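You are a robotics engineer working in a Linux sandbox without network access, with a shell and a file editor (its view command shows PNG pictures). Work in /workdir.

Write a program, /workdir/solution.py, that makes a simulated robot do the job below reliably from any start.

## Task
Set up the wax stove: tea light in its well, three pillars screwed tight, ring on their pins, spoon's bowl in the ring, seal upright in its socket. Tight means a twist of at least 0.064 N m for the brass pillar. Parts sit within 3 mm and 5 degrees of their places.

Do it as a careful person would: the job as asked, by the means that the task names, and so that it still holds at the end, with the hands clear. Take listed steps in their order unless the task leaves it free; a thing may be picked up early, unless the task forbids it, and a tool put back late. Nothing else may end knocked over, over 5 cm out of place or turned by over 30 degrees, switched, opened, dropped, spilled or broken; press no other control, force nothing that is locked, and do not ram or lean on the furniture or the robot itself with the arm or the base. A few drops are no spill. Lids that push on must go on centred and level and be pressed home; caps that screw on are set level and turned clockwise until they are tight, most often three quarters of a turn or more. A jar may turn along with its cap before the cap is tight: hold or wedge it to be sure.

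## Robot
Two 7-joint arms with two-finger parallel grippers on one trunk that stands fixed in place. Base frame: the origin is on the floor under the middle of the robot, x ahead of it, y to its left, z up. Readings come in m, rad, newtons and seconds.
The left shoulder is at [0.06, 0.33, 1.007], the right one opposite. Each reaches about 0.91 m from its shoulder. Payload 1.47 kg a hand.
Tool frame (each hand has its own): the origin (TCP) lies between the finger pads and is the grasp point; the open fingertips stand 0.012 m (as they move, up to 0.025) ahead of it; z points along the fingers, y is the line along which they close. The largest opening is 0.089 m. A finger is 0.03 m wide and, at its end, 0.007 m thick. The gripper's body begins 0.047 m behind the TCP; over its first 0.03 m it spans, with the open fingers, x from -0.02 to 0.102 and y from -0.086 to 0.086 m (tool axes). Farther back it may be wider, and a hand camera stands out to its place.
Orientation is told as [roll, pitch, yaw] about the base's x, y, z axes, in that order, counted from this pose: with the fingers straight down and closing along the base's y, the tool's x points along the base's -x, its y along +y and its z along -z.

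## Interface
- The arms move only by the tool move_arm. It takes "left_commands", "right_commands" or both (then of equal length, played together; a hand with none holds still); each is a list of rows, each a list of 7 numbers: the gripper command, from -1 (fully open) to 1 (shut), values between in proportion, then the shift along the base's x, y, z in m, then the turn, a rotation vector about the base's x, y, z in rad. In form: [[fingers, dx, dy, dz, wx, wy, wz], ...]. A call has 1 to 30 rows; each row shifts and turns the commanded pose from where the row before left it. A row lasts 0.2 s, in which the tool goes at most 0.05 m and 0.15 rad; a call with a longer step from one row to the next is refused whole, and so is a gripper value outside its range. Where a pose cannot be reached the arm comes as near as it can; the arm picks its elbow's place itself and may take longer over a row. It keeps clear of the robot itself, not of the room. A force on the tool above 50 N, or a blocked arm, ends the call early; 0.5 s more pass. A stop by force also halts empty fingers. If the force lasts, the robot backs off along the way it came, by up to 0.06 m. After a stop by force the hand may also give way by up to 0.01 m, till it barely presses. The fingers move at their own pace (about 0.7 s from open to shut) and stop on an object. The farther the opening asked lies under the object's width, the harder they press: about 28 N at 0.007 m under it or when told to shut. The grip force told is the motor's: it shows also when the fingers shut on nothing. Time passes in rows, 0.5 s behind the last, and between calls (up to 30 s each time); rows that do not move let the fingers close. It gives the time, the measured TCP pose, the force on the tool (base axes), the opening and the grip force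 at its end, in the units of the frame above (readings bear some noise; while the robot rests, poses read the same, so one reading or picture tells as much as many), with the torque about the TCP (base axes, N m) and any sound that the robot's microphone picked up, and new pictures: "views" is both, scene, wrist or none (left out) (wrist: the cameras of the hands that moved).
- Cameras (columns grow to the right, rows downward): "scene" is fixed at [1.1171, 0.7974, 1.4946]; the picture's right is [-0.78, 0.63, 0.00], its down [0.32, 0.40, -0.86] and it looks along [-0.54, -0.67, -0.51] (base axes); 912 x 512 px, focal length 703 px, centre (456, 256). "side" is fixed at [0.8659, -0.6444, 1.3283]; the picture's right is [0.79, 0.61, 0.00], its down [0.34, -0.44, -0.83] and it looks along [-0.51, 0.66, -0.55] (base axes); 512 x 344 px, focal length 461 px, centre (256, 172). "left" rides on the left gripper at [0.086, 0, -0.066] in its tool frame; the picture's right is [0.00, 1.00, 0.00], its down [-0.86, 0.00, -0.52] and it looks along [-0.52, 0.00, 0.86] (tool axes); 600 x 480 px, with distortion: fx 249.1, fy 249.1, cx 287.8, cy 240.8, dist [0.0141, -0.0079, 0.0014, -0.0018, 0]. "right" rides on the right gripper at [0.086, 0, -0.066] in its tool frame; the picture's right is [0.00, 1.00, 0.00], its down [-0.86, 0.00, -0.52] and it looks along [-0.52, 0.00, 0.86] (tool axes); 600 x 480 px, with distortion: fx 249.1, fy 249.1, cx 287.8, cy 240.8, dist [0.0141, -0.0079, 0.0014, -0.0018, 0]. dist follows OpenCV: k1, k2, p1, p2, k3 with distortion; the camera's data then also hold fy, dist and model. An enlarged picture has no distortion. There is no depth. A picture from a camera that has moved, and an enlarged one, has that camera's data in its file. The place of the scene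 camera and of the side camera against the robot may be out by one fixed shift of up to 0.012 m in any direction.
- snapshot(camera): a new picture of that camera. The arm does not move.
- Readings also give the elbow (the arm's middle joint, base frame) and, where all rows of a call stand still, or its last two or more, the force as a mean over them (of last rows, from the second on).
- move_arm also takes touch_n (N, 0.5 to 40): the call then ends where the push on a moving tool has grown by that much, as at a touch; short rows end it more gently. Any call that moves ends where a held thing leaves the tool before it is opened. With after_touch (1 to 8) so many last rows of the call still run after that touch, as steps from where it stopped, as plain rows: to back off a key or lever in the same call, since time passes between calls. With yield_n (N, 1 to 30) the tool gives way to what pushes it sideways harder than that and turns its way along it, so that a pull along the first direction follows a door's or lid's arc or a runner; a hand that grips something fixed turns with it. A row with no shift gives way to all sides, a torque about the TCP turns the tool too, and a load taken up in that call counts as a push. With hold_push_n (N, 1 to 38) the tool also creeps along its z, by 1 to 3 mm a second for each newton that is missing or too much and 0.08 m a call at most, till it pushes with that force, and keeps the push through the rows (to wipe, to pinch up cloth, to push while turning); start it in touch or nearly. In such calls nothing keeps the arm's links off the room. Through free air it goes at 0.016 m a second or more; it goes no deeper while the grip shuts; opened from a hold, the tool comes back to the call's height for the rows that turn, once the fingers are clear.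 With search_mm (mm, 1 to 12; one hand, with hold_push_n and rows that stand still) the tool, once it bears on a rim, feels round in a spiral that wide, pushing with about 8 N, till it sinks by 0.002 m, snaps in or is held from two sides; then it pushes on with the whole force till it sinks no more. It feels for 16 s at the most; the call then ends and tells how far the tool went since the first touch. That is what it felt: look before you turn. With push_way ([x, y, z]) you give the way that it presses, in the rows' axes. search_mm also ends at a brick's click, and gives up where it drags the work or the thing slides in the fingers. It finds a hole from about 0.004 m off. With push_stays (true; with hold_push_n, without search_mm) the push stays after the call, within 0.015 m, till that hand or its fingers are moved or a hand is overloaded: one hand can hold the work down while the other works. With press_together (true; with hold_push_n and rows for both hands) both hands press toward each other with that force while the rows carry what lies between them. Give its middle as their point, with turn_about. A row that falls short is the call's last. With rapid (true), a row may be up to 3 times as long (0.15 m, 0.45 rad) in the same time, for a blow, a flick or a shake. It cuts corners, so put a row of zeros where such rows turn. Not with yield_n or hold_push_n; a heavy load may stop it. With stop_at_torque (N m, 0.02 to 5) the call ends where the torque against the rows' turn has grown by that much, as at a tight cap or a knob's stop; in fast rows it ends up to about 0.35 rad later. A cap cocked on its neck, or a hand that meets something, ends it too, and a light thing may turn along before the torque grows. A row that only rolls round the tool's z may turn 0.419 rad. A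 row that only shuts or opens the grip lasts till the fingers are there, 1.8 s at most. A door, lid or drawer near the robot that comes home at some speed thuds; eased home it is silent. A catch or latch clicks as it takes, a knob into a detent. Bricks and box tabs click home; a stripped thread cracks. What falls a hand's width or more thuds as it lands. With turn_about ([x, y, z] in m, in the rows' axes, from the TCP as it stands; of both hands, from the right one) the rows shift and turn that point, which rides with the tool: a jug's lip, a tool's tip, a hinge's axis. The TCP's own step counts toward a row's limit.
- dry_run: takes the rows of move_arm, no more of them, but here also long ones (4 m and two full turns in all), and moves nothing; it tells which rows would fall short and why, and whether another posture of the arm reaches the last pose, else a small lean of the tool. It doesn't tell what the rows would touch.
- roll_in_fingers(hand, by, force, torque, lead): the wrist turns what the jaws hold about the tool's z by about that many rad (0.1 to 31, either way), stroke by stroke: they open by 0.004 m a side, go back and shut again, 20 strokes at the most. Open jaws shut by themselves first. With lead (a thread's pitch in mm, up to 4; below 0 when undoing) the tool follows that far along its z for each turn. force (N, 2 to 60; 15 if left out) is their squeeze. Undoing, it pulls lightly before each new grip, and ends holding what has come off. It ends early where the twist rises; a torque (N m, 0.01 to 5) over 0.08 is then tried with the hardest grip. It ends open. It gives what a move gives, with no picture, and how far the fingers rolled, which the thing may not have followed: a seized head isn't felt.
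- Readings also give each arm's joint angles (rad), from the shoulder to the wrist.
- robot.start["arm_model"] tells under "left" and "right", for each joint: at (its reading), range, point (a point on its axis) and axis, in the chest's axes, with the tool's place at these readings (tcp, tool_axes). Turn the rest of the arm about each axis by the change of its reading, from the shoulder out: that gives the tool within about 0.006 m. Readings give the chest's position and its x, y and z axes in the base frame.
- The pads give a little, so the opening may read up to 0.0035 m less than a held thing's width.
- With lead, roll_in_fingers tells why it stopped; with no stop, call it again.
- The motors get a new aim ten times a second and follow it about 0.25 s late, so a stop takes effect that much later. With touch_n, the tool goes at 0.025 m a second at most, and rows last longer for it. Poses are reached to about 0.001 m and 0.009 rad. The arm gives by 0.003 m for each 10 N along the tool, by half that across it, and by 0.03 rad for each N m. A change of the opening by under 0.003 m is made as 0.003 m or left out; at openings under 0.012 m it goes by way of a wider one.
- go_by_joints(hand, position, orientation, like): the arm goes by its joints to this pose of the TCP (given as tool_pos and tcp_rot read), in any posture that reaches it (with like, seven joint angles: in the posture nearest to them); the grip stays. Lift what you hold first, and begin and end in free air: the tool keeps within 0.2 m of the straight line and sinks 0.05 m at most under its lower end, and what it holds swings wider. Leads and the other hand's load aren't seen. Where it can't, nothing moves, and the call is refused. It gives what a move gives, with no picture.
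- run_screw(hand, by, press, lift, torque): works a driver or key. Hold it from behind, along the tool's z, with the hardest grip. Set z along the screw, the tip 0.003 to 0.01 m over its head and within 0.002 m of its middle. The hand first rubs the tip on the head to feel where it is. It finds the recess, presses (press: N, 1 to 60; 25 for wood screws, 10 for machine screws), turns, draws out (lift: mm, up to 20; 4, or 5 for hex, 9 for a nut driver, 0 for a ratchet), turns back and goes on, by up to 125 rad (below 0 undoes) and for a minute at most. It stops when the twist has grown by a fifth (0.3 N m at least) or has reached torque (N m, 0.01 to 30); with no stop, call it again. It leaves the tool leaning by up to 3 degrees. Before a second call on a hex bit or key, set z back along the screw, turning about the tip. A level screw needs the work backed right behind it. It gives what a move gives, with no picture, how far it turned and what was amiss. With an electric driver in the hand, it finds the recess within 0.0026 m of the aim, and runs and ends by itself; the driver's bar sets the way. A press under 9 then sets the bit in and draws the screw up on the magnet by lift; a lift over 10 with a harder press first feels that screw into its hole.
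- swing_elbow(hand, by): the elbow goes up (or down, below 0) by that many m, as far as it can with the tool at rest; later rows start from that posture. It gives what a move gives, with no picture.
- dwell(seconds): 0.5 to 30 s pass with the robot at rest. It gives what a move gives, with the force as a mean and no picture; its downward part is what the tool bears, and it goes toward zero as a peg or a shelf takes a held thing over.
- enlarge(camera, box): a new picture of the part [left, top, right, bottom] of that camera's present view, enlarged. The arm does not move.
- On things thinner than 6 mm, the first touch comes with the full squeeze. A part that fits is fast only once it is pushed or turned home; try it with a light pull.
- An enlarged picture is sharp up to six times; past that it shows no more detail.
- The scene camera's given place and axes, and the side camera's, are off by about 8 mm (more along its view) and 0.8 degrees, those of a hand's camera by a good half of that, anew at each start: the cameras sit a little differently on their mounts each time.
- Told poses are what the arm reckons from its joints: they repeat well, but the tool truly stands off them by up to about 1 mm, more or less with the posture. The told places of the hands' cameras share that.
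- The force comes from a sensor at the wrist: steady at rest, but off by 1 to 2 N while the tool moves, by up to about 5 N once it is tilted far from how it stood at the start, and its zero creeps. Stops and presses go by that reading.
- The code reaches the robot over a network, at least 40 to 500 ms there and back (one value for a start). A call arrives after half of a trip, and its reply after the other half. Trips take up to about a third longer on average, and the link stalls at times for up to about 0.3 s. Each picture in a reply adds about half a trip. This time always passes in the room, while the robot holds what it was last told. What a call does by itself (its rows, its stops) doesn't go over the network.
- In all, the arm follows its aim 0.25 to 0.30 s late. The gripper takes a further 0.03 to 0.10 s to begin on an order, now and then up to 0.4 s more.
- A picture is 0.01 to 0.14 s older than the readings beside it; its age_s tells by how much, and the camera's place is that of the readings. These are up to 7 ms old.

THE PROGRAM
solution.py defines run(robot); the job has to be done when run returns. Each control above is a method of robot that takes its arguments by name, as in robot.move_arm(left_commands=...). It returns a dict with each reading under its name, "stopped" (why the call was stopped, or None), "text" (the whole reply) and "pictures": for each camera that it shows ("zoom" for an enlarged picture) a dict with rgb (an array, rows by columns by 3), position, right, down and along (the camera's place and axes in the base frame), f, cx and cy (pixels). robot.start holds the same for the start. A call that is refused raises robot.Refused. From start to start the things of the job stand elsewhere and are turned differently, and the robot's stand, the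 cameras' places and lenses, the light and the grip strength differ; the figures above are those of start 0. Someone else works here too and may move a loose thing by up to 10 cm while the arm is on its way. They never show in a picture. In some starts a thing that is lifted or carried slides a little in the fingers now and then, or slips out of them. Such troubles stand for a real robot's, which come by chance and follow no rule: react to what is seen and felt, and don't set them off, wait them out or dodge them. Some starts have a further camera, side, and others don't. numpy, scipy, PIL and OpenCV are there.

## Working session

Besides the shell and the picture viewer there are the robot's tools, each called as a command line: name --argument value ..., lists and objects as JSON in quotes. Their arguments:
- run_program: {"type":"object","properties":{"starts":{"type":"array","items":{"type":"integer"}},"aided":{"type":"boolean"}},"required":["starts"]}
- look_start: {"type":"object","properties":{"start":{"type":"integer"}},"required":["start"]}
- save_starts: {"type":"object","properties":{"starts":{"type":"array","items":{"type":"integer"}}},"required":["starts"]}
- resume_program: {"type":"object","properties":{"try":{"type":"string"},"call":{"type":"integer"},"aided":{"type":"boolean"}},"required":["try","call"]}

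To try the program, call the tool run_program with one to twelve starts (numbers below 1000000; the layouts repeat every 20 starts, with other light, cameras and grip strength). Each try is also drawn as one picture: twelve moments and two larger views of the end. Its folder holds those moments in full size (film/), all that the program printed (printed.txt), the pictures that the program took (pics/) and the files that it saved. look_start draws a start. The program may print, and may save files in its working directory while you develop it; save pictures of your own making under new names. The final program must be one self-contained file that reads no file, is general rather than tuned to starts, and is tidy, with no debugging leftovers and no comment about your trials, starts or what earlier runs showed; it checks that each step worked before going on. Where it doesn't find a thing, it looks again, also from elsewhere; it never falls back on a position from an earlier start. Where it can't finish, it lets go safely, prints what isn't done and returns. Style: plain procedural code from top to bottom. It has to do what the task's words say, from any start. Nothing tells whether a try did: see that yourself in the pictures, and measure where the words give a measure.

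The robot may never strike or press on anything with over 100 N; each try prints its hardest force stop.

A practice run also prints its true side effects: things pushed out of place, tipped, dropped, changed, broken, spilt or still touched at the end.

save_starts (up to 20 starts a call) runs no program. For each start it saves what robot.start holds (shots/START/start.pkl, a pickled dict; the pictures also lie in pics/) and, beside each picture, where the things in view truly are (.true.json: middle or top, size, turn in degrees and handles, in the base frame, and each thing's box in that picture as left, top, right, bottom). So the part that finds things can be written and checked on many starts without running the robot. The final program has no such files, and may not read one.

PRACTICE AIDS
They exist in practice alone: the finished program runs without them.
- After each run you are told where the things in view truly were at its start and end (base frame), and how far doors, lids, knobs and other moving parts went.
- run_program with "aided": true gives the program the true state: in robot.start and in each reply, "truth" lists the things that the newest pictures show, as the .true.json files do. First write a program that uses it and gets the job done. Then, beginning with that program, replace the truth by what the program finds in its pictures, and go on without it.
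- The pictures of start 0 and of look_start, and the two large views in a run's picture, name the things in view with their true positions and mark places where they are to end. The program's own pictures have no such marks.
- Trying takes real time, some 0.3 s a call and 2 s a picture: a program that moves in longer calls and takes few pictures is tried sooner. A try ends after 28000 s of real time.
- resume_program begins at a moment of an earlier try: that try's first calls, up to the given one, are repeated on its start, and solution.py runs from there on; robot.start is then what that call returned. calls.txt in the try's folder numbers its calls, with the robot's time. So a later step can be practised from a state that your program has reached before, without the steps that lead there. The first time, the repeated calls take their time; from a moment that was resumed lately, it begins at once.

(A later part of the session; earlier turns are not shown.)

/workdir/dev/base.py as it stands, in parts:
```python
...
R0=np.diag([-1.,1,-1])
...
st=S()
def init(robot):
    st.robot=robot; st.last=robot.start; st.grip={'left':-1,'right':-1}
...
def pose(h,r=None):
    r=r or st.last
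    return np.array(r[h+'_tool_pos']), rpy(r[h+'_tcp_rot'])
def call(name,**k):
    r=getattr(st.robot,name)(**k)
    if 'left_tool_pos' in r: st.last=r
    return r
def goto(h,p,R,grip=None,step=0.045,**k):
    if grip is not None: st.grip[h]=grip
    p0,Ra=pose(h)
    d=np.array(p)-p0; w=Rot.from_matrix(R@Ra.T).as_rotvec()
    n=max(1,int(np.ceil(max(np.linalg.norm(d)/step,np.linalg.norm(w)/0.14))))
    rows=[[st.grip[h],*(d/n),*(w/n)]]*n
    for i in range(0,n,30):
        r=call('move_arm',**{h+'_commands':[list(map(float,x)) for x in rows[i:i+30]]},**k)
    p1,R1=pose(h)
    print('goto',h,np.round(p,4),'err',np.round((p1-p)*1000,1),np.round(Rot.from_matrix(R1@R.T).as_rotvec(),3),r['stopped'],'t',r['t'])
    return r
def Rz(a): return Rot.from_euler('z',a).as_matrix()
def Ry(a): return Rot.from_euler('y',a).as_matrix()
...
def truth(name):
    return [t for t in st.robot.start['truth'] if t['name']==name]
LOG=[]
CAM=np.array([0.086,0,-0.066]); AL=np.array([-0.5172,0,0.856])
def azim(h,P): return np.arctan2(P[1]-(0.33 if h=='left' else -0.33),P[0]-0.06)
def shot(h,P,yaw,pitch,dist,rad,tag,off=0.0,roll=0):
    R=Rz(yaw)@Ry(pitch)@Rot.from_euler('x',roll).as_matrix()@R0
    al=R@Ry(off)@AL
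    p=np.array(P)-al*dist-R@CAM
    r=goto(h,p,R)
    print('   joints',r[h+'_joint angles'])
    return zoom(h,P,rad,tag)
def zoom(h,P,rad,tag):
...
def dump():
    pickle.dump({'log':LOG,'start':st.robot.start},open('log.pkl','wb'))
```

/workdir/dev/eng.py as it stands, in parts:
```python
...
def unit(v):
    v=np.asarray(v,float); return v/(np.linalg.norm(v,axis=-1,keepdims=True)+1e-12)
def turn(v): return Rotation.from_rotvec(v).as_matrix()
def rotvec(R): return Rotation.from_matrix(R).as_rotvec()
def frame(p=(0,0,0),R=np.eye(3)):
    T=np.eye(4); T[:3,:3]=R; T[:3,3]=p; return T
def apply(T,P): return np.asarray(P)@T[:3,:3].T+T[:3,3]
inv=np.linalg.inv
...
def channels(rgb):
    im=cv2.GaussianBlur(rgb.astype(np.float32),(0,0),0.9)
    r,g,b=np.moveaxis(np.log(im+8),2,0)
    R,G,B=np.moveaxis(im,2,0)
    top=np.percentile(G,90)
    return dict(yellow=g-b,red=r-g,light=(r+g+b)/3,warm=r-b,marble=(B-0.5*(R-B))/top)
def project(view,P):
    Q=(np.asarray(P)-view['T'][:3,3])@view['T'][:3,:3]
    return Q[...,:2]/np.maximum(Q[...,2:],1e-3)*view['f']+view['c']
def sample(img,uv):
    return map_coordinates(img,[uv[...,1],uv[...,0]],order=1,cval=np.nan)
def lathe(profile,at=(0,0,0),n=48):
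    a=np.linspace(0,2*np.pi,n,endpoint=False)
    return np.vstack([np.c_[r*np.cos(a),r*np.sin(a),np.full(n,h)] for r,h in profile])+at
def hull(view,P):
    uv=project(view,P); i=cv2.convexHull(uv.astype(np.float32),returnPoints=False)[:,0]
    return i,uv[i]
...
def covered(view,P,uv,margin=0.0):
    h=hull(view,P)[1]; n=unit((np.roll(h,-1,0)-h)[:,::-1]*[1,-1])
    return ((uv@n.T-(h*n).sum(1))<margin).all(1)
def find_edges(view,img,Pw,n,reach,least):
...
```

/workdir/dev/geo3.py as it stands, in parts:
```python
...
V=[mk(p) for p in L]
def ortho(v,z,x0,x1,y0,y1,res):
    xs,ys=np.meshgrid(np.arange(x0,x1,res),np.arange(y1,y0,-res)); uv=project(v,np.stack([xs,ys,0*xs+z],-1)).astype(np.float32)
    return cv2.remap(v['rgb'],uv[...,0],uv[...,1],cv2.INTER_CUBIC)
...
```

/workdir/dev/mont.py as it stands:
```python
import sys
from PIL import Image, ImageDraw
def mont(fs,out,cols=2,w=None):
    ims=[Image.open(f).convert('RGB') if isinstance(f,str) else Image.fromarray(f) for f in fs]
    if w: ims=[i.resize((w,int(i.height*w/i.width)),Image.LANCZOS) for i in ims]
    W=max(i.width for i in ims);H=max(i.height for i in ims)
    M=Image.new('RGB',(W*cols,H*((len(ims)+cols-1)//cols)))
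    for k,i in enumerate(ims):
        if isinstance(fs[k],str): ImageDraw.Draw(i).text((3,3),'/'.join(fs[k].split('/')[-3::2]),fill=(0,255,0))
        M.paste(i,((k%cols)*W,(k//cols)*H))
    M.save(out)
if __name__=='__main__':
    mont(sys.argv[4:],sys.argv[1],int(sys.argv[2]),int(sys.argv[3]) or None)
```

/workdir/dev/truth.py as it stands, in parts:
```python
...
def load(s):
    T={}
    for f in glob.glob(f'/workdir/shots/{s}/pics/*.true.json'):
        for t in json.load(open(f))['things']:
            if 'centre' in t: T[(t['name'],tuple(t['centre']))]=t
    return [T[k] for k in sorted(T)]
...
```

View /workdir/dev/m.png

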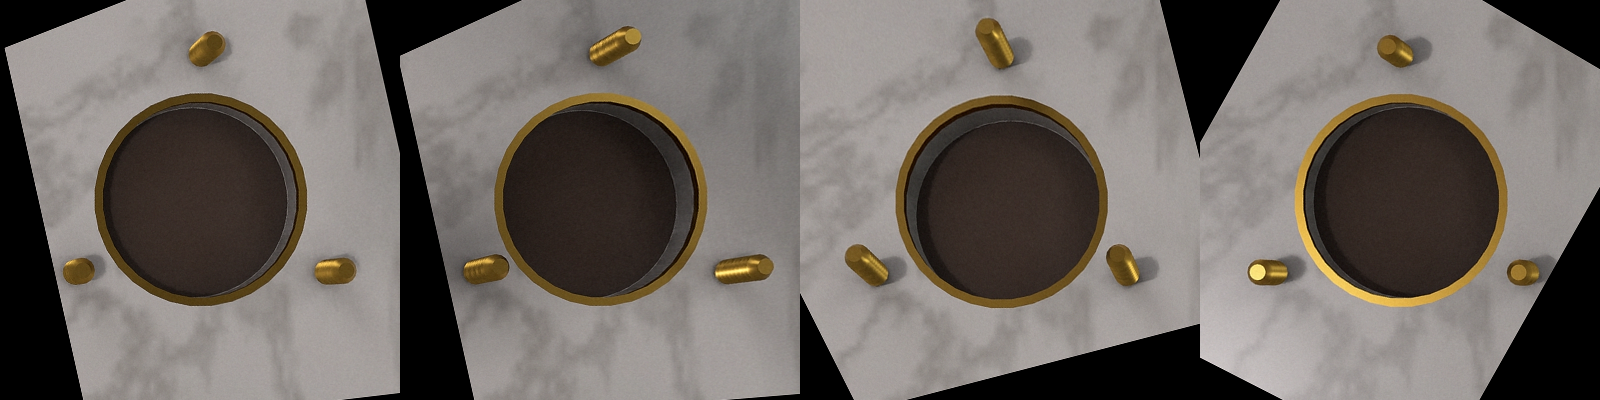

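```bash
cd /workdir; cat > dev/geofit.py <<'E'
from eng import *
def geofit(V,model,g0,T0,reaches,perview=(3e-4,2e-3),gs=2e-3,ts=None,show=True):
    """model(g,view,T)->list of (points,channel,sign,least[,keep]); joint fit of geometry, pose and small per-view camera shifts"""
    ng=len(g0); x=np.r_[g0,np.zeros(6+6*len(V))]; x0=x.copy()
    ts=np.array([.01]*3+[.2]*3) if ts is None else np.array(ts)
    sig=np.r_[np.ones(ng)*gs,ts,np.tile([perview[0]]*3+[perview[1]]*3,len(V))]
    def Tof(x,k=None):
        T=T0@frame(x[ng:ng+3],turn(x[ng+3:ng+6]))
        if k is None: return T
        d=x[ng+6+6*k:ng+12+6*k]; return T@frame(d[:3],turn(d[3:]))
    for reach in reaches:
        J=[];R=[];meds=[]
        for k,v in enumerate(V):
            T=Tof(x,k); M=model(x[:ng],v,T); dM=[model(x[:ng]+1e-5*e,v,T) for e in np.eye(ng)]; rr=[]
            for m,pc in enumerate(M):
                P,ch,sg,least=pc[:4]
                PP=np.hstack([P]+[(d[m][0]-P)/1e-5 for d in dM])
                i,uv=hull(v,apply(T,P)); i=np.r_[i,i[0]]; d=np.diff(np.vstack([uv,uv[:1]]),axis=0)
                s=np.r_[0,np.cumsum(np.linalg.norm(d,axis=1))]
                t=np.linspace(0,s[-1],int(np.clip(s[-1]/4,12,150)),endpoint=False)+1e-3
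                kk=np.searchsorted(s,t)-1; w=((t-s[kk])/(s[kk+1]-s[kk]))[:,None]
                Q=PP[i[kk]]*(1-w)+PP[i[kk+1]]*w; n=unit(d[kk][:,::-1]*[1,-1]); Po=Q[:,:3]; Pw=apply(T,Po)
                tg,ok,ins,off=find_edges(v,sg*v['ch'][ch],Pw,n,reach,least)
                if len(pc)>4: ok&=pc[4](Po,n,project(v,Pw))
                for o in (pc[5] if len(pc)>5 else []): ok&=~covered(v,apply(T,M[o][0]),project(v,Pw),1.5)
                v.setdefault('dbg',{})[m]=(project(v,Pw),ok)
                C=v['T']; c=(Pw-C[:3,3])@C[:3,:3]
                g=np.c_[n,-(n*c[:,:2]/c[:,2:]).sum(1)]@C[:3,:3].T@T[:3,:3]
                j=np.zeros((len(Po),len(x))); j[:,:ng]=(Q[:,3:].reshape(len(Po),ng,3)*g[:,None]).sum(2)
                j[:,ng:ng+6]=j[:,ng+6+6*k:ng+12+6*k]=np.c_[g,np.cross(Po,g)]
                J.append(j[ok]);R.append(off[ok]); rr+=list(off[ok])
            meds.append(np.median(np.abs(rr)) if rr else 0)
        J=np.vstack(J);R=np.concatenate(R); dx=np.zeros(len(x))
        for it in range(8):
            e=R-J@dx; s=max(reach/6,1e-4); w=1/(1+(e/s)**2)/2e-4**2
            dx=np.linalg.solve((J.T*w)@J+np.diag(sig**-2.),(J.T*w)@R-(x-x0)/sig**2)
        x=x+dx
    if show: print('med',np.array(meds)*1e3,'\ng',x[:ng]*1e3,'\nT',Tof(x)[:3,3]*1e3,np.degrees(rotvec(Tof(x)[:3,:3])))
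    return x[:ng],Tof(x),[Tof(x,k) for k in range(len(V))]
def dbg(v):
    im=v['rgb'].copy()
    for uv,ok in v.get('dbg',{}).values():
        for (a,b),o in zip(uv,ok): cv2.circle(im,(int(a*16),int(b*16)),14,(0,255,0) if o else (255,0,0),-1,cv2.LINE_AA,4)
    return im
E
cat > dev/geo4.py <<'E'
import sys; sys.path.insert(0,'dev')
from geo3 import *
from geofit import *
def model(g,v,T):
    M=[(lathe([(g[0],0)],[-.042,0,0]),'marble',-1,.05),(lathe([(g[1],0)],[g[2],0,0]),'marble',-1,.05)]
    for k,a in enumerate(np.radians([90,210,330])): M.append((lathe([(g[3],g[14]),(g[3],g[4]),(g[5],g[6])],[-.042+g[7]*np.cos(a)-g[8]*np.sin(a),g[7]*np.sin(a)+g[8]*np.cos(a),0],n=24),'marble',-1,.05))
    M+=[(lathe([(g[9],0)],[-.042,0,0]),'marble',1,.01),(lathe([(g[10],0)],[g[2],0,0]),'yellow',-1,.1)]
    M[-2]=(M[-2][0],'yellow',-1,.1)
    C=apply(inv(T),v['T'][:3,3])
    M.append((np.array([[a*g[11],b*g[12],g[13]] for a in (-1,1) for b in (-1,1)]),'marble',1,.05,lambda P,n,uv:((abs(P[:,0])<.088)&(P[:,1]*(C[1]-P[:,1])<0))|((abs(P[:,1])<.038)&(P[:,0]*(C[0]-P[:,0])<0))))
    return M
g0=np.array([21.17,14.57,57.8,2.5,6,1.5,7.5,28.5,0,19.5,13,100,50,0,0])/1e3
gs=np.ones(15)*2e-3; gs[14]=1e-6
g,T,Ts=geofit([v for v in V],model,g0,np.eye(4),[.002,.001,.001,.0006,.0005,.0005,.0005],gs=gs)
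from mont import mont
for v,T in zip(V,Ts): v['T']=inv(T)@v['T']
mont([dbg(V[5]),dbg(V[6])]+[ortho(V[5],z,-.072,-.012,-.03,.03,.000125) for z in (-.005,)],'dev/m.png',3)
# floor depth: far wall foot
for nm,cx,r,ch,sg in (('well',-.042,g[9],'red',1),('sock',g[2],g[10],'red',1)):
  for v in V:
    if v['tag']==nm:
      C=v['T'][:3,3]; a=np.arctan2(-C[1],cx-C[0])+np.linspace(-.5,.5,15); z=np.arange(-.018,0,.0001)
      P=np.stack(np.broadcast_arrays(cx+r*np.cos(a)[:,None],r*np.sin(a)[:,None],z[None]),-1)
      pr=sample(v['ch']['red'],project(v,P)).mean(0); d=pr[:-4]-pr[4:]; print(nm,z[2:-2][np.nanargmax(d)]*1e3,end='; ')
E
python3 dev/geo4.py
```

```text
med [0.04 0.05 0.04 0.04 0.07 0.04 0.07 0.05 0.06 0.06 0.05 0.04 0.05 0.03 0.06 0.04 0.04 0.06 0.04 0.03 0.06 0.08 0.04 0.04 0.06 0.08 0.04 0.04 0.07 0.07 0.03 0.04 0.08
 0.06] 
g [ 21.24  14.63  58.01   2.45   6.76   1.44   8.01  28.96   0.01  19.28  12.67 100.12  50.1   -0.04   0.  ] 
T [-0.07  0.06 -0.04] [ 0.   -0.01 -0.01]
well -5.000000000000077; well -4.900000000000078; well -4.900000000000078; well -4.900000000000078; well -5.100000000000077; well -5.000000000000077; well -5.000000000000077; well -5.000000000000077; sock -9.900000000000048; sock -10.000000000000046; sock -9.800000000000049; sock -9.700000000000049; sock -9.900000000000048; sock -10.000000000000046; sock -9.900000000000048; sock -9.900000000000048; 
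```

View /workdir/dev/m.png

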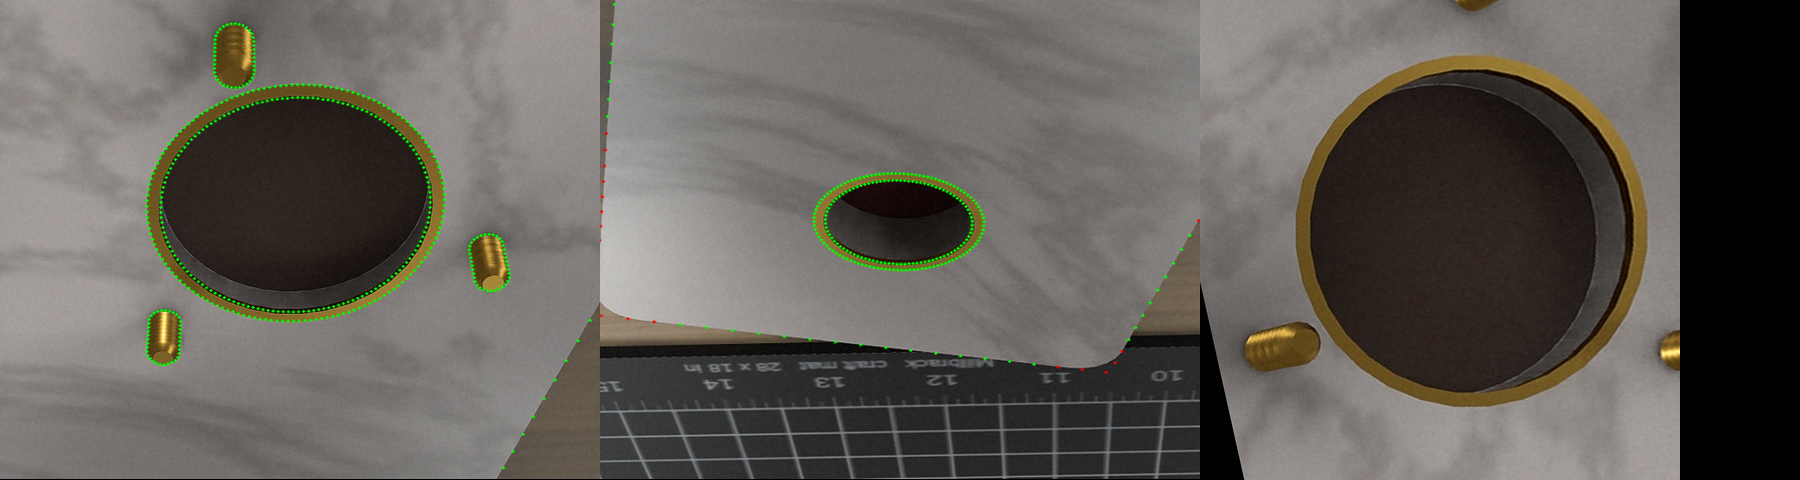

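```bash
cd /workdir
sed -i "s/^    print('goto'/    say('goto'/; s/^    print('   joints'/    say('   joints'/" dev/base.py
cat >> dev/base.py <<'E'
def say(*a):
    with open('dbg.txt','a') as f: print(*a,file=f)
E
cat > dev/e3.py <<'E'
def run(robot):
    init(robot)
    np.set_printoptions(suppress=True,linewidth=170,precision=2)
    b=truth('marble stove base')[0]; c=np.array(b['centre'])+[0,0,.007]
    def rd(tag,p,R):
        q,Q=pose('left'); say(tag,(q-p)*1e3,Rot.from_matrix(Q@R.T).as_rotvec()*1e3,st.last['t'],st.last['left_contact_force'])
    p=c+[0,0,0.1]; R=Rz(0.5)@R0
    goto('left',p,R); rd('first',p,R)
    for i in range(3): call('dwell',seconds=0.5); rd('dwell',p,R)
    for i in range(2): call('move_arm',left_commands=[[-1,0,0,0,0,0,0]]); rd('zero',p,R)
    for i in range(4): goto('left',p,R); rd('fix',p,R)
    for d in ([.0003,0,0],[.0003,0,0],[.0003,0,0],[-.0003,0,0],[-.0003,0,0],[0,.0005,0],[0,.0005,0],[0,-.001,0],[0,0,-.01],[0,0,-.01],[0,0,.02]):
        p=p+d; call('move_arm',left_commands=[[-1,*d,0,0,0]]); rd(str(d),p,R)
    for g in (0,0.5,0.7,1,-1):
        call('move_arm',left_commands=[[g,0,0,0,0,0,0]]); say(g,st.last['left_finger_gap'],st.last['left_gripper_force'],st.last['t'])
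        r=robot.enlarge(camera='left',box=[100,180,475,480]); pic=dict(r['pictures']['zoom']); pic.update(tag='fingers',hand='left',tool=pose('left')[0],R=pose('left')[1],gap=st.last['left_finger_gap']); LOG.append(pic)
    def sh(h,P,y,pt,d,rad,tag):
        s=1 if h=='left' else -1
        R=Rz(azim(h,P)+s*y)@Ry(pt)@R0
        goto(h,np.array(P)-R@AL*d-R@CAM,R); call('dwell',seconds=0.5); zoom(h,P,rad,tag)
    for h,s in (('left',1),('right',-1)):
        o='right' if h=='left' else 'left'
        goto(o,[0.33,-s*0.42,1.08],Rz(-s*0.9)@R0)
        for y,pt,d in [(0.5,-0.35,0.22),(0.5,0.2,0.22),(1.7,0,0.2),(2.9,0.35,0.22),(2.9,-0.2,0.22)]:
            sh(h,c,y,pt,d,0.115,'base')
        names=[('brass pillar',.04),('tea light',.03)] if h=='left' else [('brass ring',.045),('melting spoon',.07),('wax seal',.055)]
        for n,rad in names:
            P=np.array(truth(n)[-1]['centre'])
            for y,pt,d in [(0.5,-0.4,0.25),(1.3,0.25,0.25),(2.1,-0.4,0.26),(2.9,0,0.25)]:
                sh(h,P,y,pt,d,rad,n)
        goto(h,[0.45,s*0.2,1.08],Rz(s*0.9)@R0)
    dump()
E
cat dev/base.py dev/e3.py > solution.py
```

```text
(no output)
```

run_program --starts '[3]' --aided true

```text
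start 3: the program ran to its end; ended at 157 s after 125 calls; force stops 0; side effects: none; picture: runs/005_start3/film.png
truly, at the start (base frame, m): marble stove base middle [0.536, 0.13, 0.774], turned -161.0 degrees; tea light middle [0.526, 0.347, 0.775], turned 62.0 degrees; brass ring middle [0.551, -0.064, 0.783], turned -99.0 degrees; melting spoon middle [0.416, -0.151, 0.773], turned 175.0 degrees; wax seal middle [0.574, -0.239, 0.801], turned -153.0 degrees; brass pillar middle [0.555, 0.439, 0.796], turned -75.0 degrees; brass pillar middle [0.569, 0.386, 0.796], turned -75.0 degrees; brass pillar middle [0.584, 0.333, 0.796], turned -75.0 degrees; pillar tray middle [0.536, 0.377, 0.767], turned -75.0 degrees; spoon tray middle [0.517, -0.099, 0.772], turned -99.0 degrees; lemon pencil middle [0.788, 0.314, 0.769], turned -119.0 degrees; yellow pencil middle [0.795, 0.309, 0.769], turned -119.0 degrees; orange pencil middle [0.802, 0.305, 0.769], turned -119.0 degrees; scarlet pencil middle [0.809, 0.301, 0.769], turned -119.0 degrees; cherry pencil middle [0.817, 0.297, 0.769], turned -119.0 degrees; magenta pencil middle [0.824, 0.293, 0.769], turned -119.0 degrees
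truly, at the end (base frame, m): marble stove base middle [0.536, 0.13, 0.774], turned -161.0 degrees; tea light middle [0.526, 0.347, 0.775], turned 62.0 degrees; brass ring middle [0.551, -0.064, 0.783], turned -99.0 degrees; melting spoon middle [0.416, -0.151, 0.773], turned 175.0 degrees; wax seal middle [0.574, -0.239, 0.801], turned -153.0 degrees; brass pillar middle [0.555, 0.439, 0.796], turned -75.0 degrees; brass pillar middle [0.569, 0.386, 0.796], turned -75.0 degrees; brass pillar middle [0.584, 0.333, 0.796], turned -75.0 degrees; spoon tray middle [0.517, -0.099, 0.772], turned -99.0 degrees; pillar tray middle [0.536, 0.377, 0.767], turned -75.0 degrees; brush cap middle [0.7, -0.207, 0.768], turned 10.0 degrees; mixing saucer middle [0.725, -0.34, 0.768], turned -90.0 degrees
```

```bash
cd /workdir; head -28 runs/005_start3/dbg.txt; python3 - <<'E'
import pickle,sys
sys.path.insert(0,'dev')
from mont import mont
L=pickle.load(open('runs/005_start3/log.pkl','rb'))['log']
mont([p['rgb'] for p in L if p['tag']!='base'],'dev/m.png',5,340)
E
```

```text
goto left [0.54 0.13 0.88] err [0.3 1.  0.1] [0.01 0.   0.  ] None t 2.1
first [0.3 1.  0.1] [7.1  1.61 3.01] 2.1 [0.2, 0.8, -0.2]
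dwell [-0.4  0.  -0.1] [ 4.47  0.16 -1.  ] 3.2 [0.0, -0.1, 0.0]
dwell [-0.3  0.   0. ] [ 4.47  0.16 -1.  ] 4.3 [0.0, 0.0, -0.1]
dwell [-0.3  0.   0. ] [ 4.47  0.16 -1.  ] 5.5 [0.0, 0.0, 0.0]
zero [-0.3  0.   0. ] [ 4.47  0.16 -1.  ] 6.3 [0.1, 0.0, -0.1]
zero [-0.3  0.   0. ] [ 4.47  0.16 -1.  ] 7.2 [-0.1, -0.2, -0.1]
goto left [0.54 0.13 0.88] err [-0.5  0.  -0.1] [-0. -0. -0.] None t 8.1
fix [-0.5  0.  -0.1] [-4.39 -2.39 -1.  ] 8.1 [0.2, 0.0, 0.0]
goto left [0.54 0.13 0.88] err [0.8 0.6 0. ] [ 0. -0. -0.] None t 8.9
fix [0.8 0.6 0. ] [ 2.71 -0.8  -1.  ] 8.9 [0.2, 0.2, -0.3]
goto left [0.54 0.13 0.88] err [ 0.1 -0.5  0.1] [-0.01  0.    0.  ] None t 9.8
fix [ 0.1 -0.5  0.1] [-6.87  4.22  1.01] 9.8 [0.3, 0.2, 0.2]
goto left [0.54 0.13 0.88] err [-0.2  0.   0.1] [ 0.01 -0.    0.  ] None t 10.7
fix [-0.2  0.   0.1] [ 4.55 -2.07  1.01] 10.7 [0.1, 0.0, 0.1]
[0.0003, 0, 0] [-0.5  0.   0.2] [ 4.55 -2.07  1.01] 11.6 [0.1, 0.0, 0.1]
[0.0003, 0, 0] [-0.8  0.   0.2] [ 4.55 -2.07  1.01] 12.4 [0.2, 0.0, 0.2]
[0.0003, 0, 0] [0.  0.4 0.4] [ 4.55 -2.07  1.01] 13.3 [0.1, 0.0, 0.0]
[-0.0003, 0, 0] [0.2 0.3 0.3] [ 4.55 -2.07  1.01] 14.2 [0.0, 0.1, -0.1]
[-0.0003, 0, 0] [-0.5  0.1  0.2] [ 4.55 -2.07  1.01] 15.0 [0.1, 0.0, 0.1]
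[0, 0.0005, 0] [-0.4 -0.4  0.2] [ 4.55 -2.07  1.01] 15.9 [0.0, 0.0, 0.0]
[0, 0.0005, 0] [-0.8  0.   0.3] [ 4.55 -2.07 -0.99] 16.8 [0.0, -0.1, 0.0]
[0, -0.001, 0] [-0.4  0.1  0. ] [ 4.55 -2.07  1.01] 17.6 [-0.1, -0.1, 0.1]
[0, 0, -0.01] [-0.2 -0.3 -0.9] [ 3.59 -0.32  1.  ] 18.5 [0.2, -0.2, 0.0]
[0, 0, -0.01] [-0.8 -0.2 -0.5] [ 3.59 -0.32 -1.  ] 19.4 [-0.1, -0.1, -0.1]
[0, 0, 0.02] [-0.3 -0.2  0.4] [ 3.67 -2.55 -1.  ] 20.3 [-0.2, -0.6, 0.2]
0 0.0439 0.1 21.6
0.5 0.0221 0.0 23.1
```

View /workdir/dev/m.png

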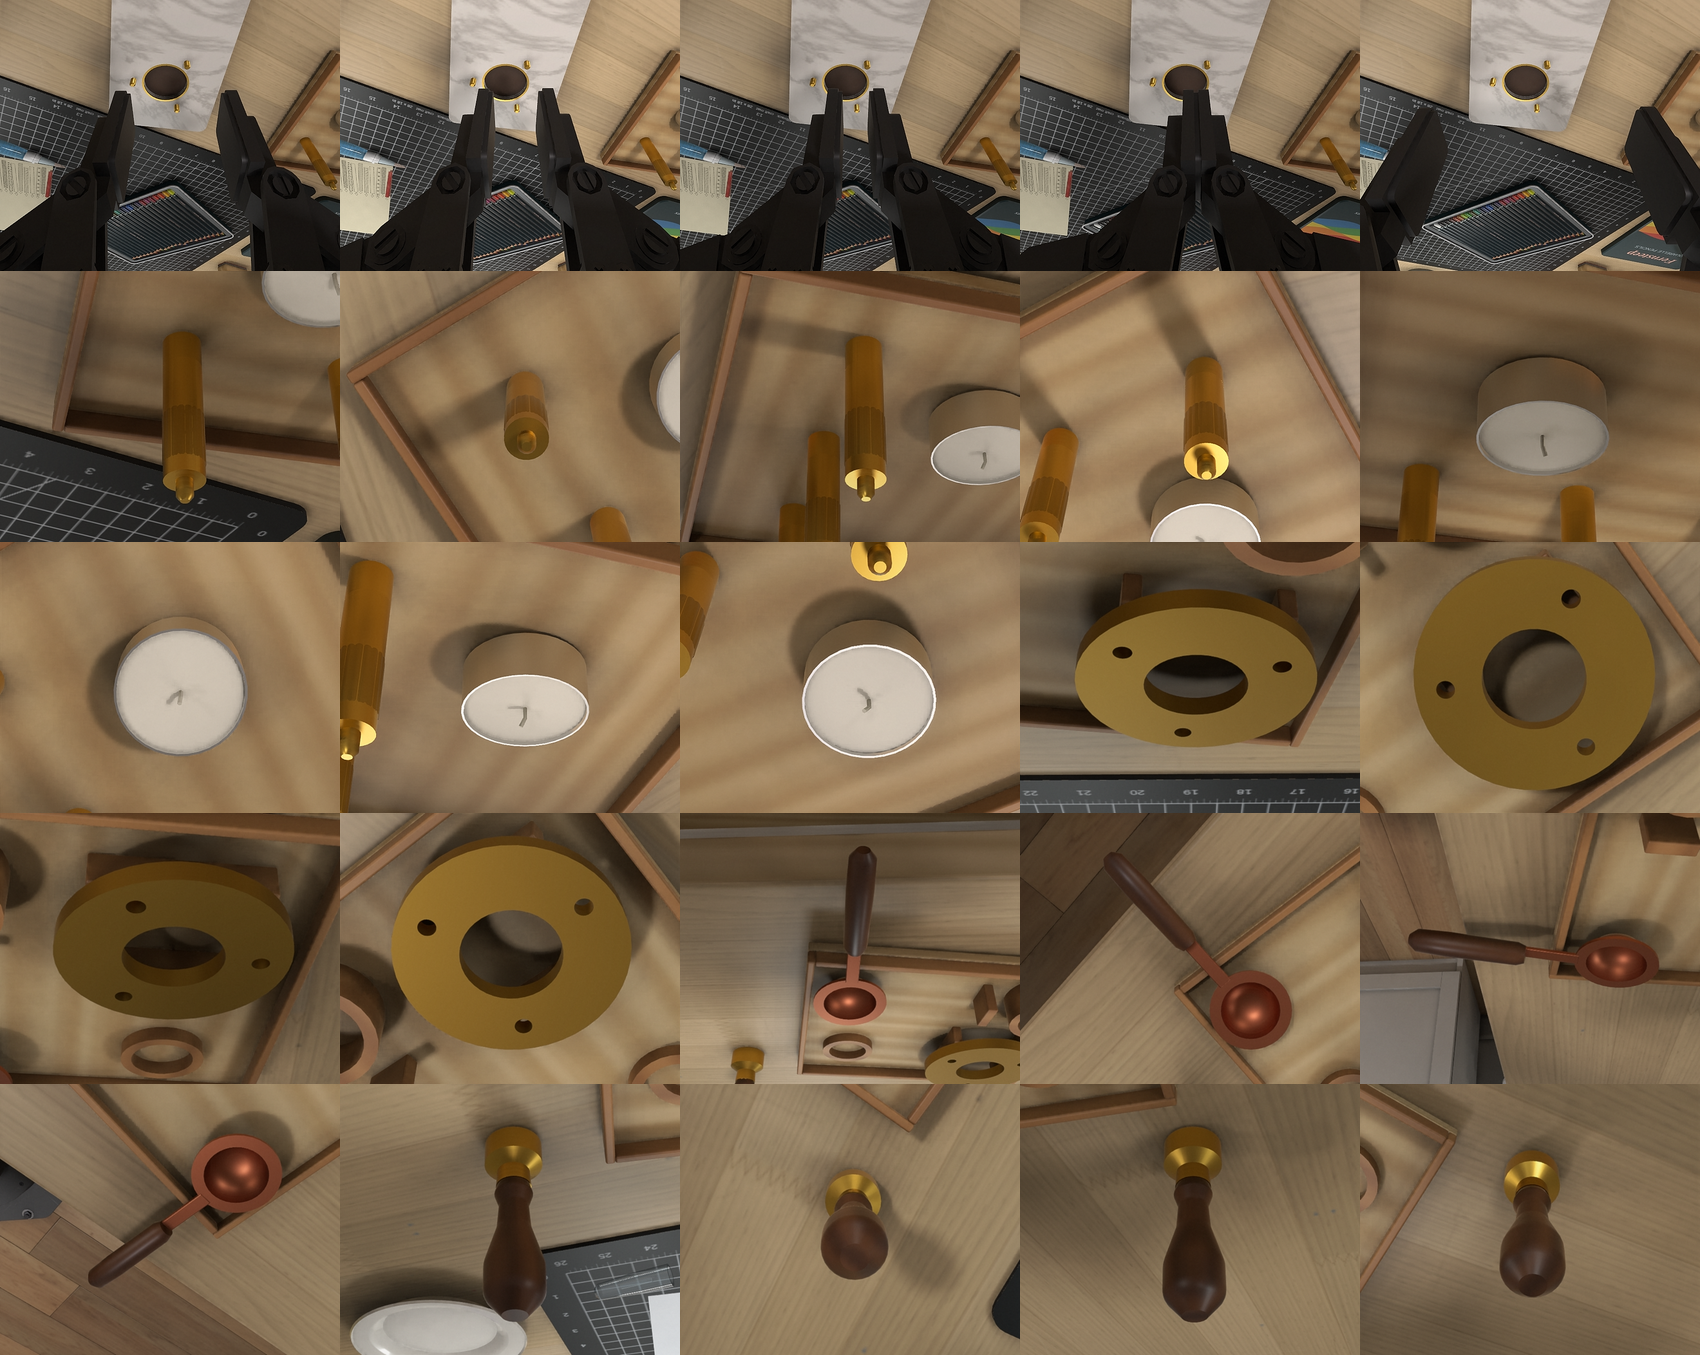

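```bash
cd /workdir
cat > dev/cal.py <<'E'
import sys,pickle; sys.path.insert(0,'/workdir/dev')
from geofit import *
from mont import mont
np.set_printoptions(suppress=True,linewidth=170,precision=2)
def bmodel(g,v,T):
    M=[(lathe([(.02124,0)],[-.042,0,0]),'marble',-1,.05),(lathe([(.01463,0)],[.058,0,0]),'marble',-1,.05)]
    for k,a in enumerate(np.radians([90,210,330])): M.append((lathe([(.00245,0),(.00245,.00676),(.00144,.008)],[-.042+.029*np.cos(a),.029*np.sin(a),0],n=24),'marble',-1,.05))
    C=apply(inv(T),v['T'][:3,3])
    M.append((np.array([[a*.1001,b*.0501,0] for a in (-1,1) for b in (-1,1)]),'marble',1,.05,lambda P,n,uv:((abs(P[:,0])<.088)&(P[:,1]*(C[1]-P[:,1])<0))|((abs(P[:,1])<.038)&(P[:,0]*(C[0]-P[:,0])<0))))
    return M
def told(p,mode):
    M=turn(rotvec(np.array([p['right'],p['down'],p['along']]).T))
    if mode=='cam': return frame(p['position'],M)
    if mode=='tool': return frame(p['tool'],p['R'])@LENS
    return frame(p['tool']+M@LENS[:3,:3].T@LENS[:3,3],M)
def mk(p,T): return dict(T=T,f=p['f'],c=np.array([p['cx'],p['cy']])-.5,ch=channels(p['rgb']),rgb=p['rgb'],tag=p['tag'])
def calib(run,verbose=True):
    D=pickle.load(open(run+'/log.pkl','rb')); L=D['log']
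    b=[t for t in D['start']['truth'] if t['name']=='marble stove base'][0]
    B0=frame(np.array(b['centre'])+[0,0,.007],turn([0,0,np.radians(b['yaw'])])); out={}
    for h in ('left','right'):
        S=[]
        for p in L:
            if p['tag']=='base' and p['hand']==h:
                v=mk(p,told(p,'cam')); T=B0
                _,T,_=geofit([v],lambda g,v,T:bmodel(g,v,T)[:2]+bmodel(g,v,T)[5:],np.zeros(1),T,[.012,.008,.006,.004,.002],(1e-7,1e-7),ts=[.02]*3+[.02]*3,show=False)
                _,T,_=geofit([v],bmodel,np.zeros(1),T,[.002,.001,.0006,.0005],(1e-7,1e-7),show=False)
                S.append((p,inv(v['T'])@T))
        for mode in ('cam','tool','mix'):
            def res(x):
                m=frame(x[:3],turn(x[3:6])); B=frame(x[6:9],turn(x[9:12]))
                E=[inv(B0@B)@told(p,mode)@m@A for p,A in S]
                return np.concatenate([np.r_[e[:3,3],rotvec(e[:3,:3])*.2] for e in E])*1e3
            s=least_squares(res,np.zeros(12),x_scale=1e-3); x=s.x; B=B0@frame(x[6:9],turn(x[9:12]))
            if verbose: print(h,mode,x[:6]*1e3,B[:3,3]*1e3,B[:3,2]*1e3,'rms',np.sqrt((s.fun.reshape(-1,6)**2).mean(0)))
        out[h]=(frame(x[:3],turn(x[3:6])),B)
    return D,L,out
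if __name__=='__main__':
    D,L,out=calib(sys.argv[1]); pickle.dump(out,open(sys.argv[1]+'/cal.pkl','wb'))
E
python3 dev/cal.py runs/005_start3
cat > dev/geo5.py <<'E'
from cal import *
run='runs/005_start3'; D=pickle.load(open(run+'/log.pkl','rb')); L=D['log']; out=pickle.load(open(run+'/cal.pkl','rb'))
def views(tag): return [mk(p,told(p,'mix')@out[p['hand']][0]) for p in L if p['tag']==tag]
def tr(n): return [t for t in D['start']['truth'] if t['name']==n][-1]
def foot(n): t=tr(n); return np.r_[t['centre'][:2],t['foot_top_z'][0]]
ims=[]
RE=[.003,.002,.002,.001,.001,.0007,.0005,.0005]
UP=[.01,.01,.01,1e-4,1e-4,1e-4]
print('pillar');V=views('brass pillar')
def m(g,v,T): return [(lathe([(g[0],0),(g[0],g[1])]),'yellow',1,.05,lambda P,n,uv:P[:,0]<9,[1]),(lathe([(g[2],g[1]),(g[2],g[3]),(g[4],g[5])]),'yellow',1,.05,lambda P,n,uv:P[:,0]<9,[0])]
geofit(V,m,np.array([6,50,2.5,54,1.3,56])/1e3,frame(foot('brass pillar')),RE,ts=UP); ims+=[dbg(V[0]),dbg(V[2])]
print('tea');V=views('tea light')
geofit(V,lambda g,v,T:[(lathe([(g[0],0)]),'warm',-1,.03)],np.array([19])/1e3,frame(foot('tea light')+[0,0,.016]),RE,ts=UP); ims+=[dbg(V[0])]
print('ring');V=views('brass ring')
def m(g,v,T):
    C=apply(inv(T),v['T'][:3,3]); near=lambda c:(lambda P,n,uv:((P-c)[:,:2]*(C-P)[:,:2]).sum(1)>0)
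    H=[np.array([g[3]*np.cos(a),g[3]*np.sin(a),0]) for a in np.radians([90,210,330])]
    return [(lathe([(g[0],0),(g[0],-g[1])],n=96),'yellow',1,.05),(lathe([(g[2],0)]),'yellow',-1,.05,near(0))]+[(lathe([(g[4],0)],h),'light',-1,.05) for h in H]
geofit(V,m,np.array([38.5,7,16.5,29,3])/1e3,frame(foot('brass ring')+[0,0,.007],turn([0,0,np.radians(tr('brass ring')['yaw'])])),RE,ts=[.01]*3+[1e-4,1e-4,.1]); ims+=[dbg(V[0]),dbg(V[3])]
print('seal');V=views('wax seal')
hs=np.array([21,25,28,33,40,48,56,62,68,74,79,84])/1e3; r0=np.array([7,8,7.5,6.5,7,9,11,12,12,11,8.5,5])/1e3
def m(g,v,T):
    A=lambda P,n,uv:P[:,0]<9
    R=g[4:]; M=[(lathe([(g[0],0),(g[0],g[1]),(g[2],g[3])]),'yellow',1,.05,A,list(range(1,12)))]
    for i in range(11): M.append((lathe([(R[i],hs[i]),(R[i+1],hs[i+1])]),'light',-1,.05,lambda P,n,uv:P[:,0]<9,[]))
    Pw=[apply(T,x[0]) for x in M]
    for i in range(1,12): M[i]=M[i][:4]+((lambda i:lambda P,n,uv:~np.any([covered(v,Pw[j],uv+n*1.0,0) for j in range(12) if j!=i],0))(i),)
    return M
g,T,Ts=geofit(V,m,np.r_[np.array([12.5,8,7,14])/1e3,r0],frame(foot('wax seal')),RE,ts=UP); ims+=[dbg(V[0]),dbg(V[2])]
print('spoon');V=views('melting spoon'); t=tr('melting spoon')
R=turn([0,0,np.radians(t['yaw'])]); T0=frame(np.array(t['centre'])+R@[-.0425,0,.007],R@turn([0,-.1,0]))
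g,T,Ts=geofit(V,lambda g,v,T:[(lathe([(g[0],0)]),'red',1,.03)],np.array([.021]),T0,[.008,.006,.004,.003]+RE,ts=[.01]*3+[.3,.3,1e-3]); ims+=[dbg(V[0])]
print(apply(inv(T),t['centre'])*1e3)
def ortho(v,T,o,a,b,na,nb,res):
    xs,ys=np.meshgrid(np.arange(na)*res,np.arange(nb)*res); uv=project(v,apply(T,np.array(o)+xs[...,None]*a+ys[...,None]*b)).astype(np.float32)
    im=cv2.remap(v['rgb'],uv[...,0],uv[...,1],cv2.INTER_CUBIC); k=int(round(.01/res)); im[::k,::2]=255; im[::2,::k]=255; return im
mont(ims,'dev/m.png',4,450)
mont([ortho(V[1],Ts[1],[-.03,.03,0],X,-Y,700,300,.0002),ortho(V[3],Ts[3],[-.03,.03,0],X,-Y,700,300,.0002),ortho(V[2],Ts[2],[-.03,0,.03],X,-Z,700,300,.0002),ortho(V[2],Ts[2],[-.03,.03,0],X,-Y,700,300,.0002)],'dev/m2.png',2)
E
cd dev; cp geo5.py /tmp/; cd ..; PYTHONPATH=dev python3 dev/geo5.py
```

```text
left cam [-2.46 -0.98  2.73  6.38 -5.3   6.96] [535.48 128.86 781.75] [   1.33   -0.11 1000.  ] rms [0.12 0.12 0.39 0.1  0.1  0.06]
left tool [-2.54 -1.13  2.34  6.76 -4.67  6.26] [536.15 130.27 781.97] [  -0.37   -0.67 1000.  ] rms [0.17 0.15 0.21 0.19 0.07 0.13]
left mix [-2.44 -1.22  2.42  6.41 -5.23  6.86] [535.96 130.17 781.85] [   1.34   -0.09 1000.  ] rms [0.14 0.12 0.27 0.1  0.1  0.06]
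right cam [-2.68 -0.3   1.92 -2.61  6.53 -3.29] [534.09 131.35 782.79] [   1.28    0.08 1000.  ] rms [0.07 0.05 0.1  0.12 0.09 0.07]
right tool [-2.58 -1.02  2.12 -3.    5.56 -2.68] [536.33 130.69 781.11] [  -0.39   -0.31 1000.  ] rms [0.19 0.08 0.13 0.17 0.13 0.13]
right mix [-2.75 -0.94  2.02 -2.64  6.67 -3.48] [536.12 130.65 781.19] [   1.25    0.1  1000.  ] rms [0.15 0.05 0.12 0.11 0.09 0.07]Traceback (most recent call last):
  File "/workdir/dev/geo5.py", line 1, in <module>
    from cal import *
  File "/workdir/dev/cal.py", line 2, in <module>
    from geofit import *
  File "/workdir/dev/geofit.py", line 1, in <module>
    from eng import *
  File "/workdir/dev/eng.py", line 1, in <module>
    import numpy as np, cv2
ModuleNotFoundError: No module named 'cv2'
```

View /workdir/dev/m.png

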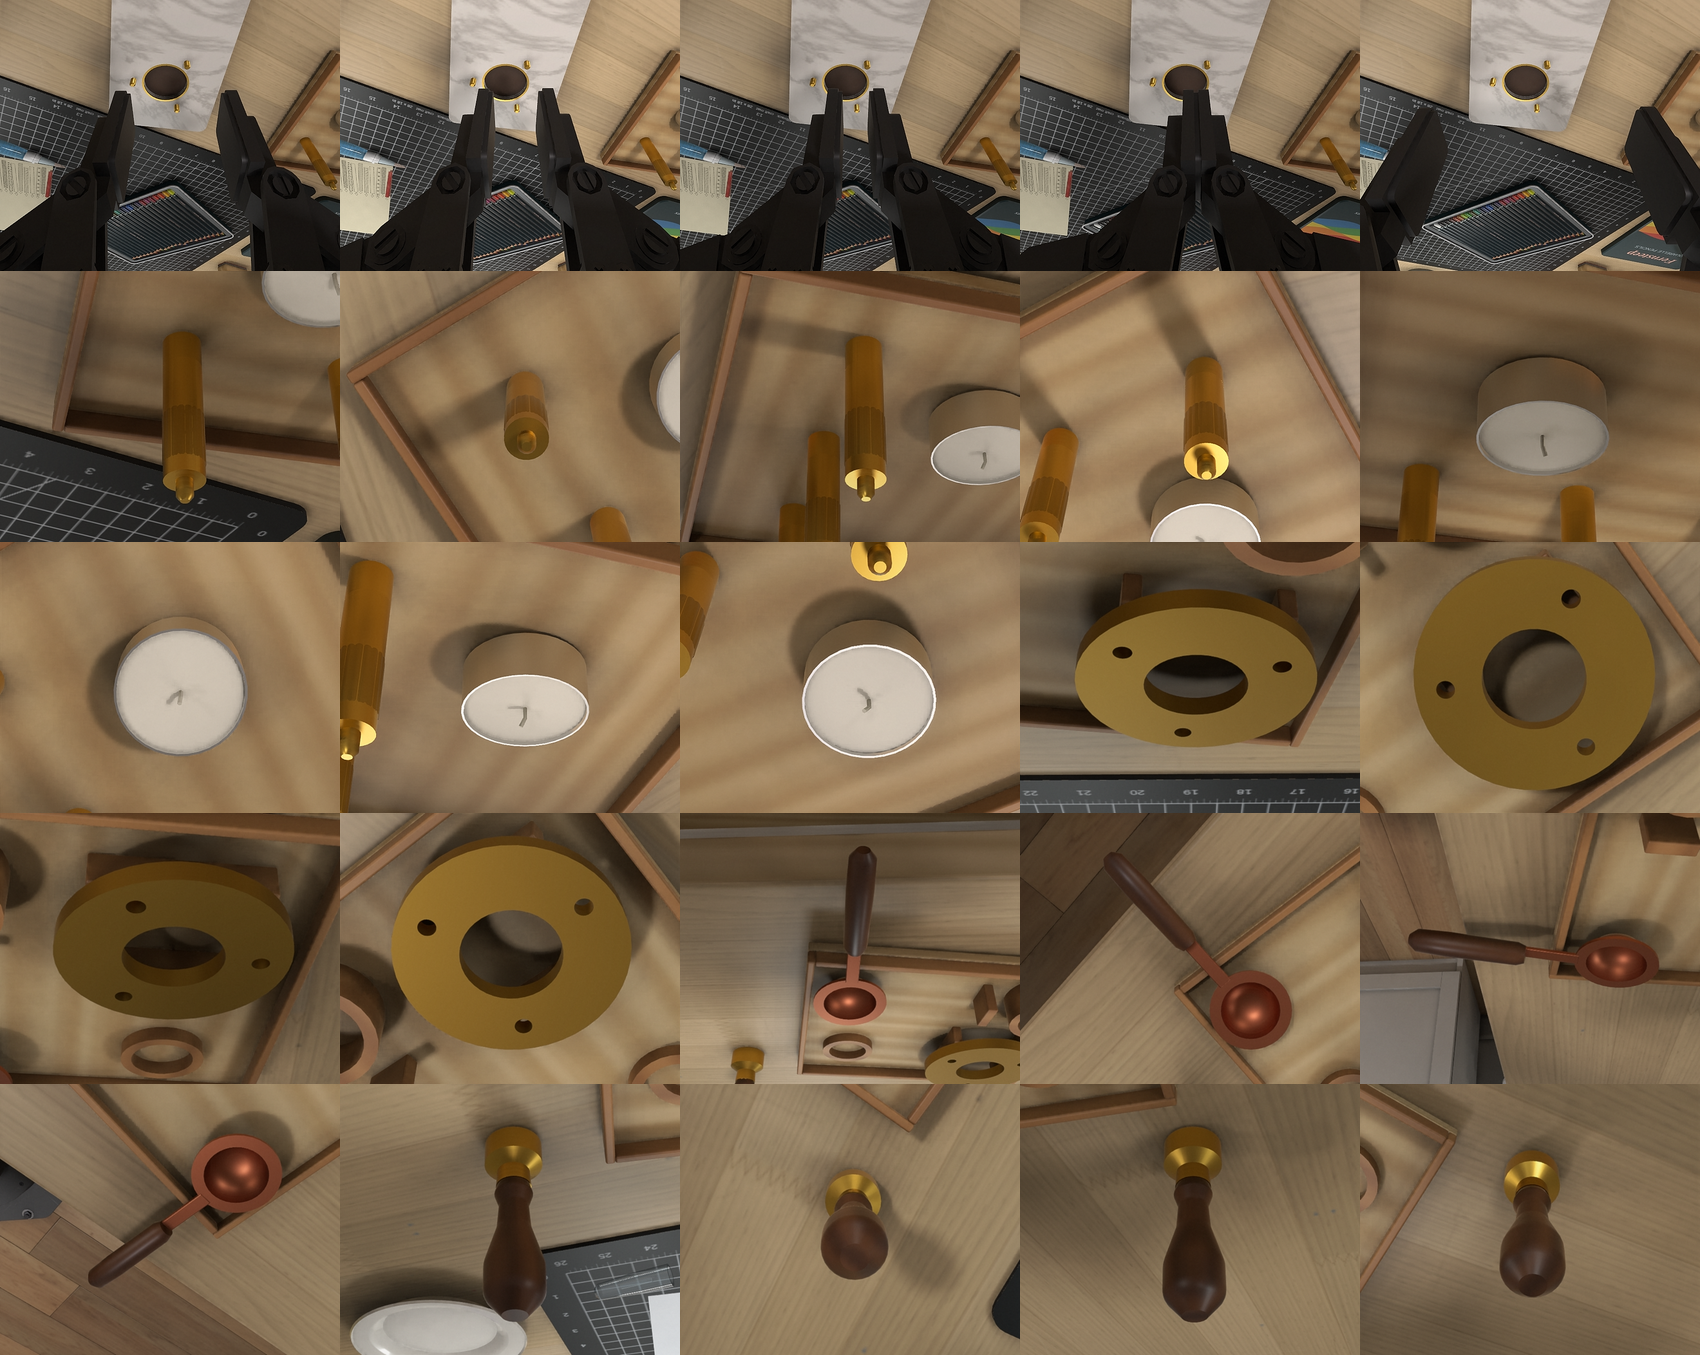

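View /workdir/dev/m2.png

```text
The path /workdir/dev/m2.png does not exist. Please provide a valid path.
```

```bash
cd /workdir; python3 dev/geo5.py && python3 dev/mont.py dev/m3.png 1 1400 dev/m.png dev/m2.png
```

```text
pillar
med [0.04 0.04 0.06 0.05] 
g [ 5.84 50.79  2.59 54.16  1.4  56.86] 
T [583.47 332.64 767.77] [-0. -0. -0.]
tea
med [0.02 0.02 0.02 0.02] 
g [19.1] 
T [526.23 346.09 783.74] [ 0.  0. -0.]
ring
med [0.1  0.05 0.05 0.04] 
g [38.96  7.25 16.65 29.01  2.96] 
T [550.3  -63.55 786.27] [ -0.     0.   -98.74]
seal
med [0.05 0.05 0.06 0.06] 
g [12.27 11.23  7.   14.    7.1   7.57  7.84  6.05  6.52  7.93 10.34 11.84 11.84 11.7   8.67  4.01] 
T [ 573.61 -238.77  760.  ] [ 0.  0. -0.]
spoon
med [0.45 0.17 0.2  0.06] 
g [16.37] 
T [ 459.03 -152.24  780.4 ] [  8.89  21.62 174.2 ]
[ 42.13  -0.42 -11.54]
```

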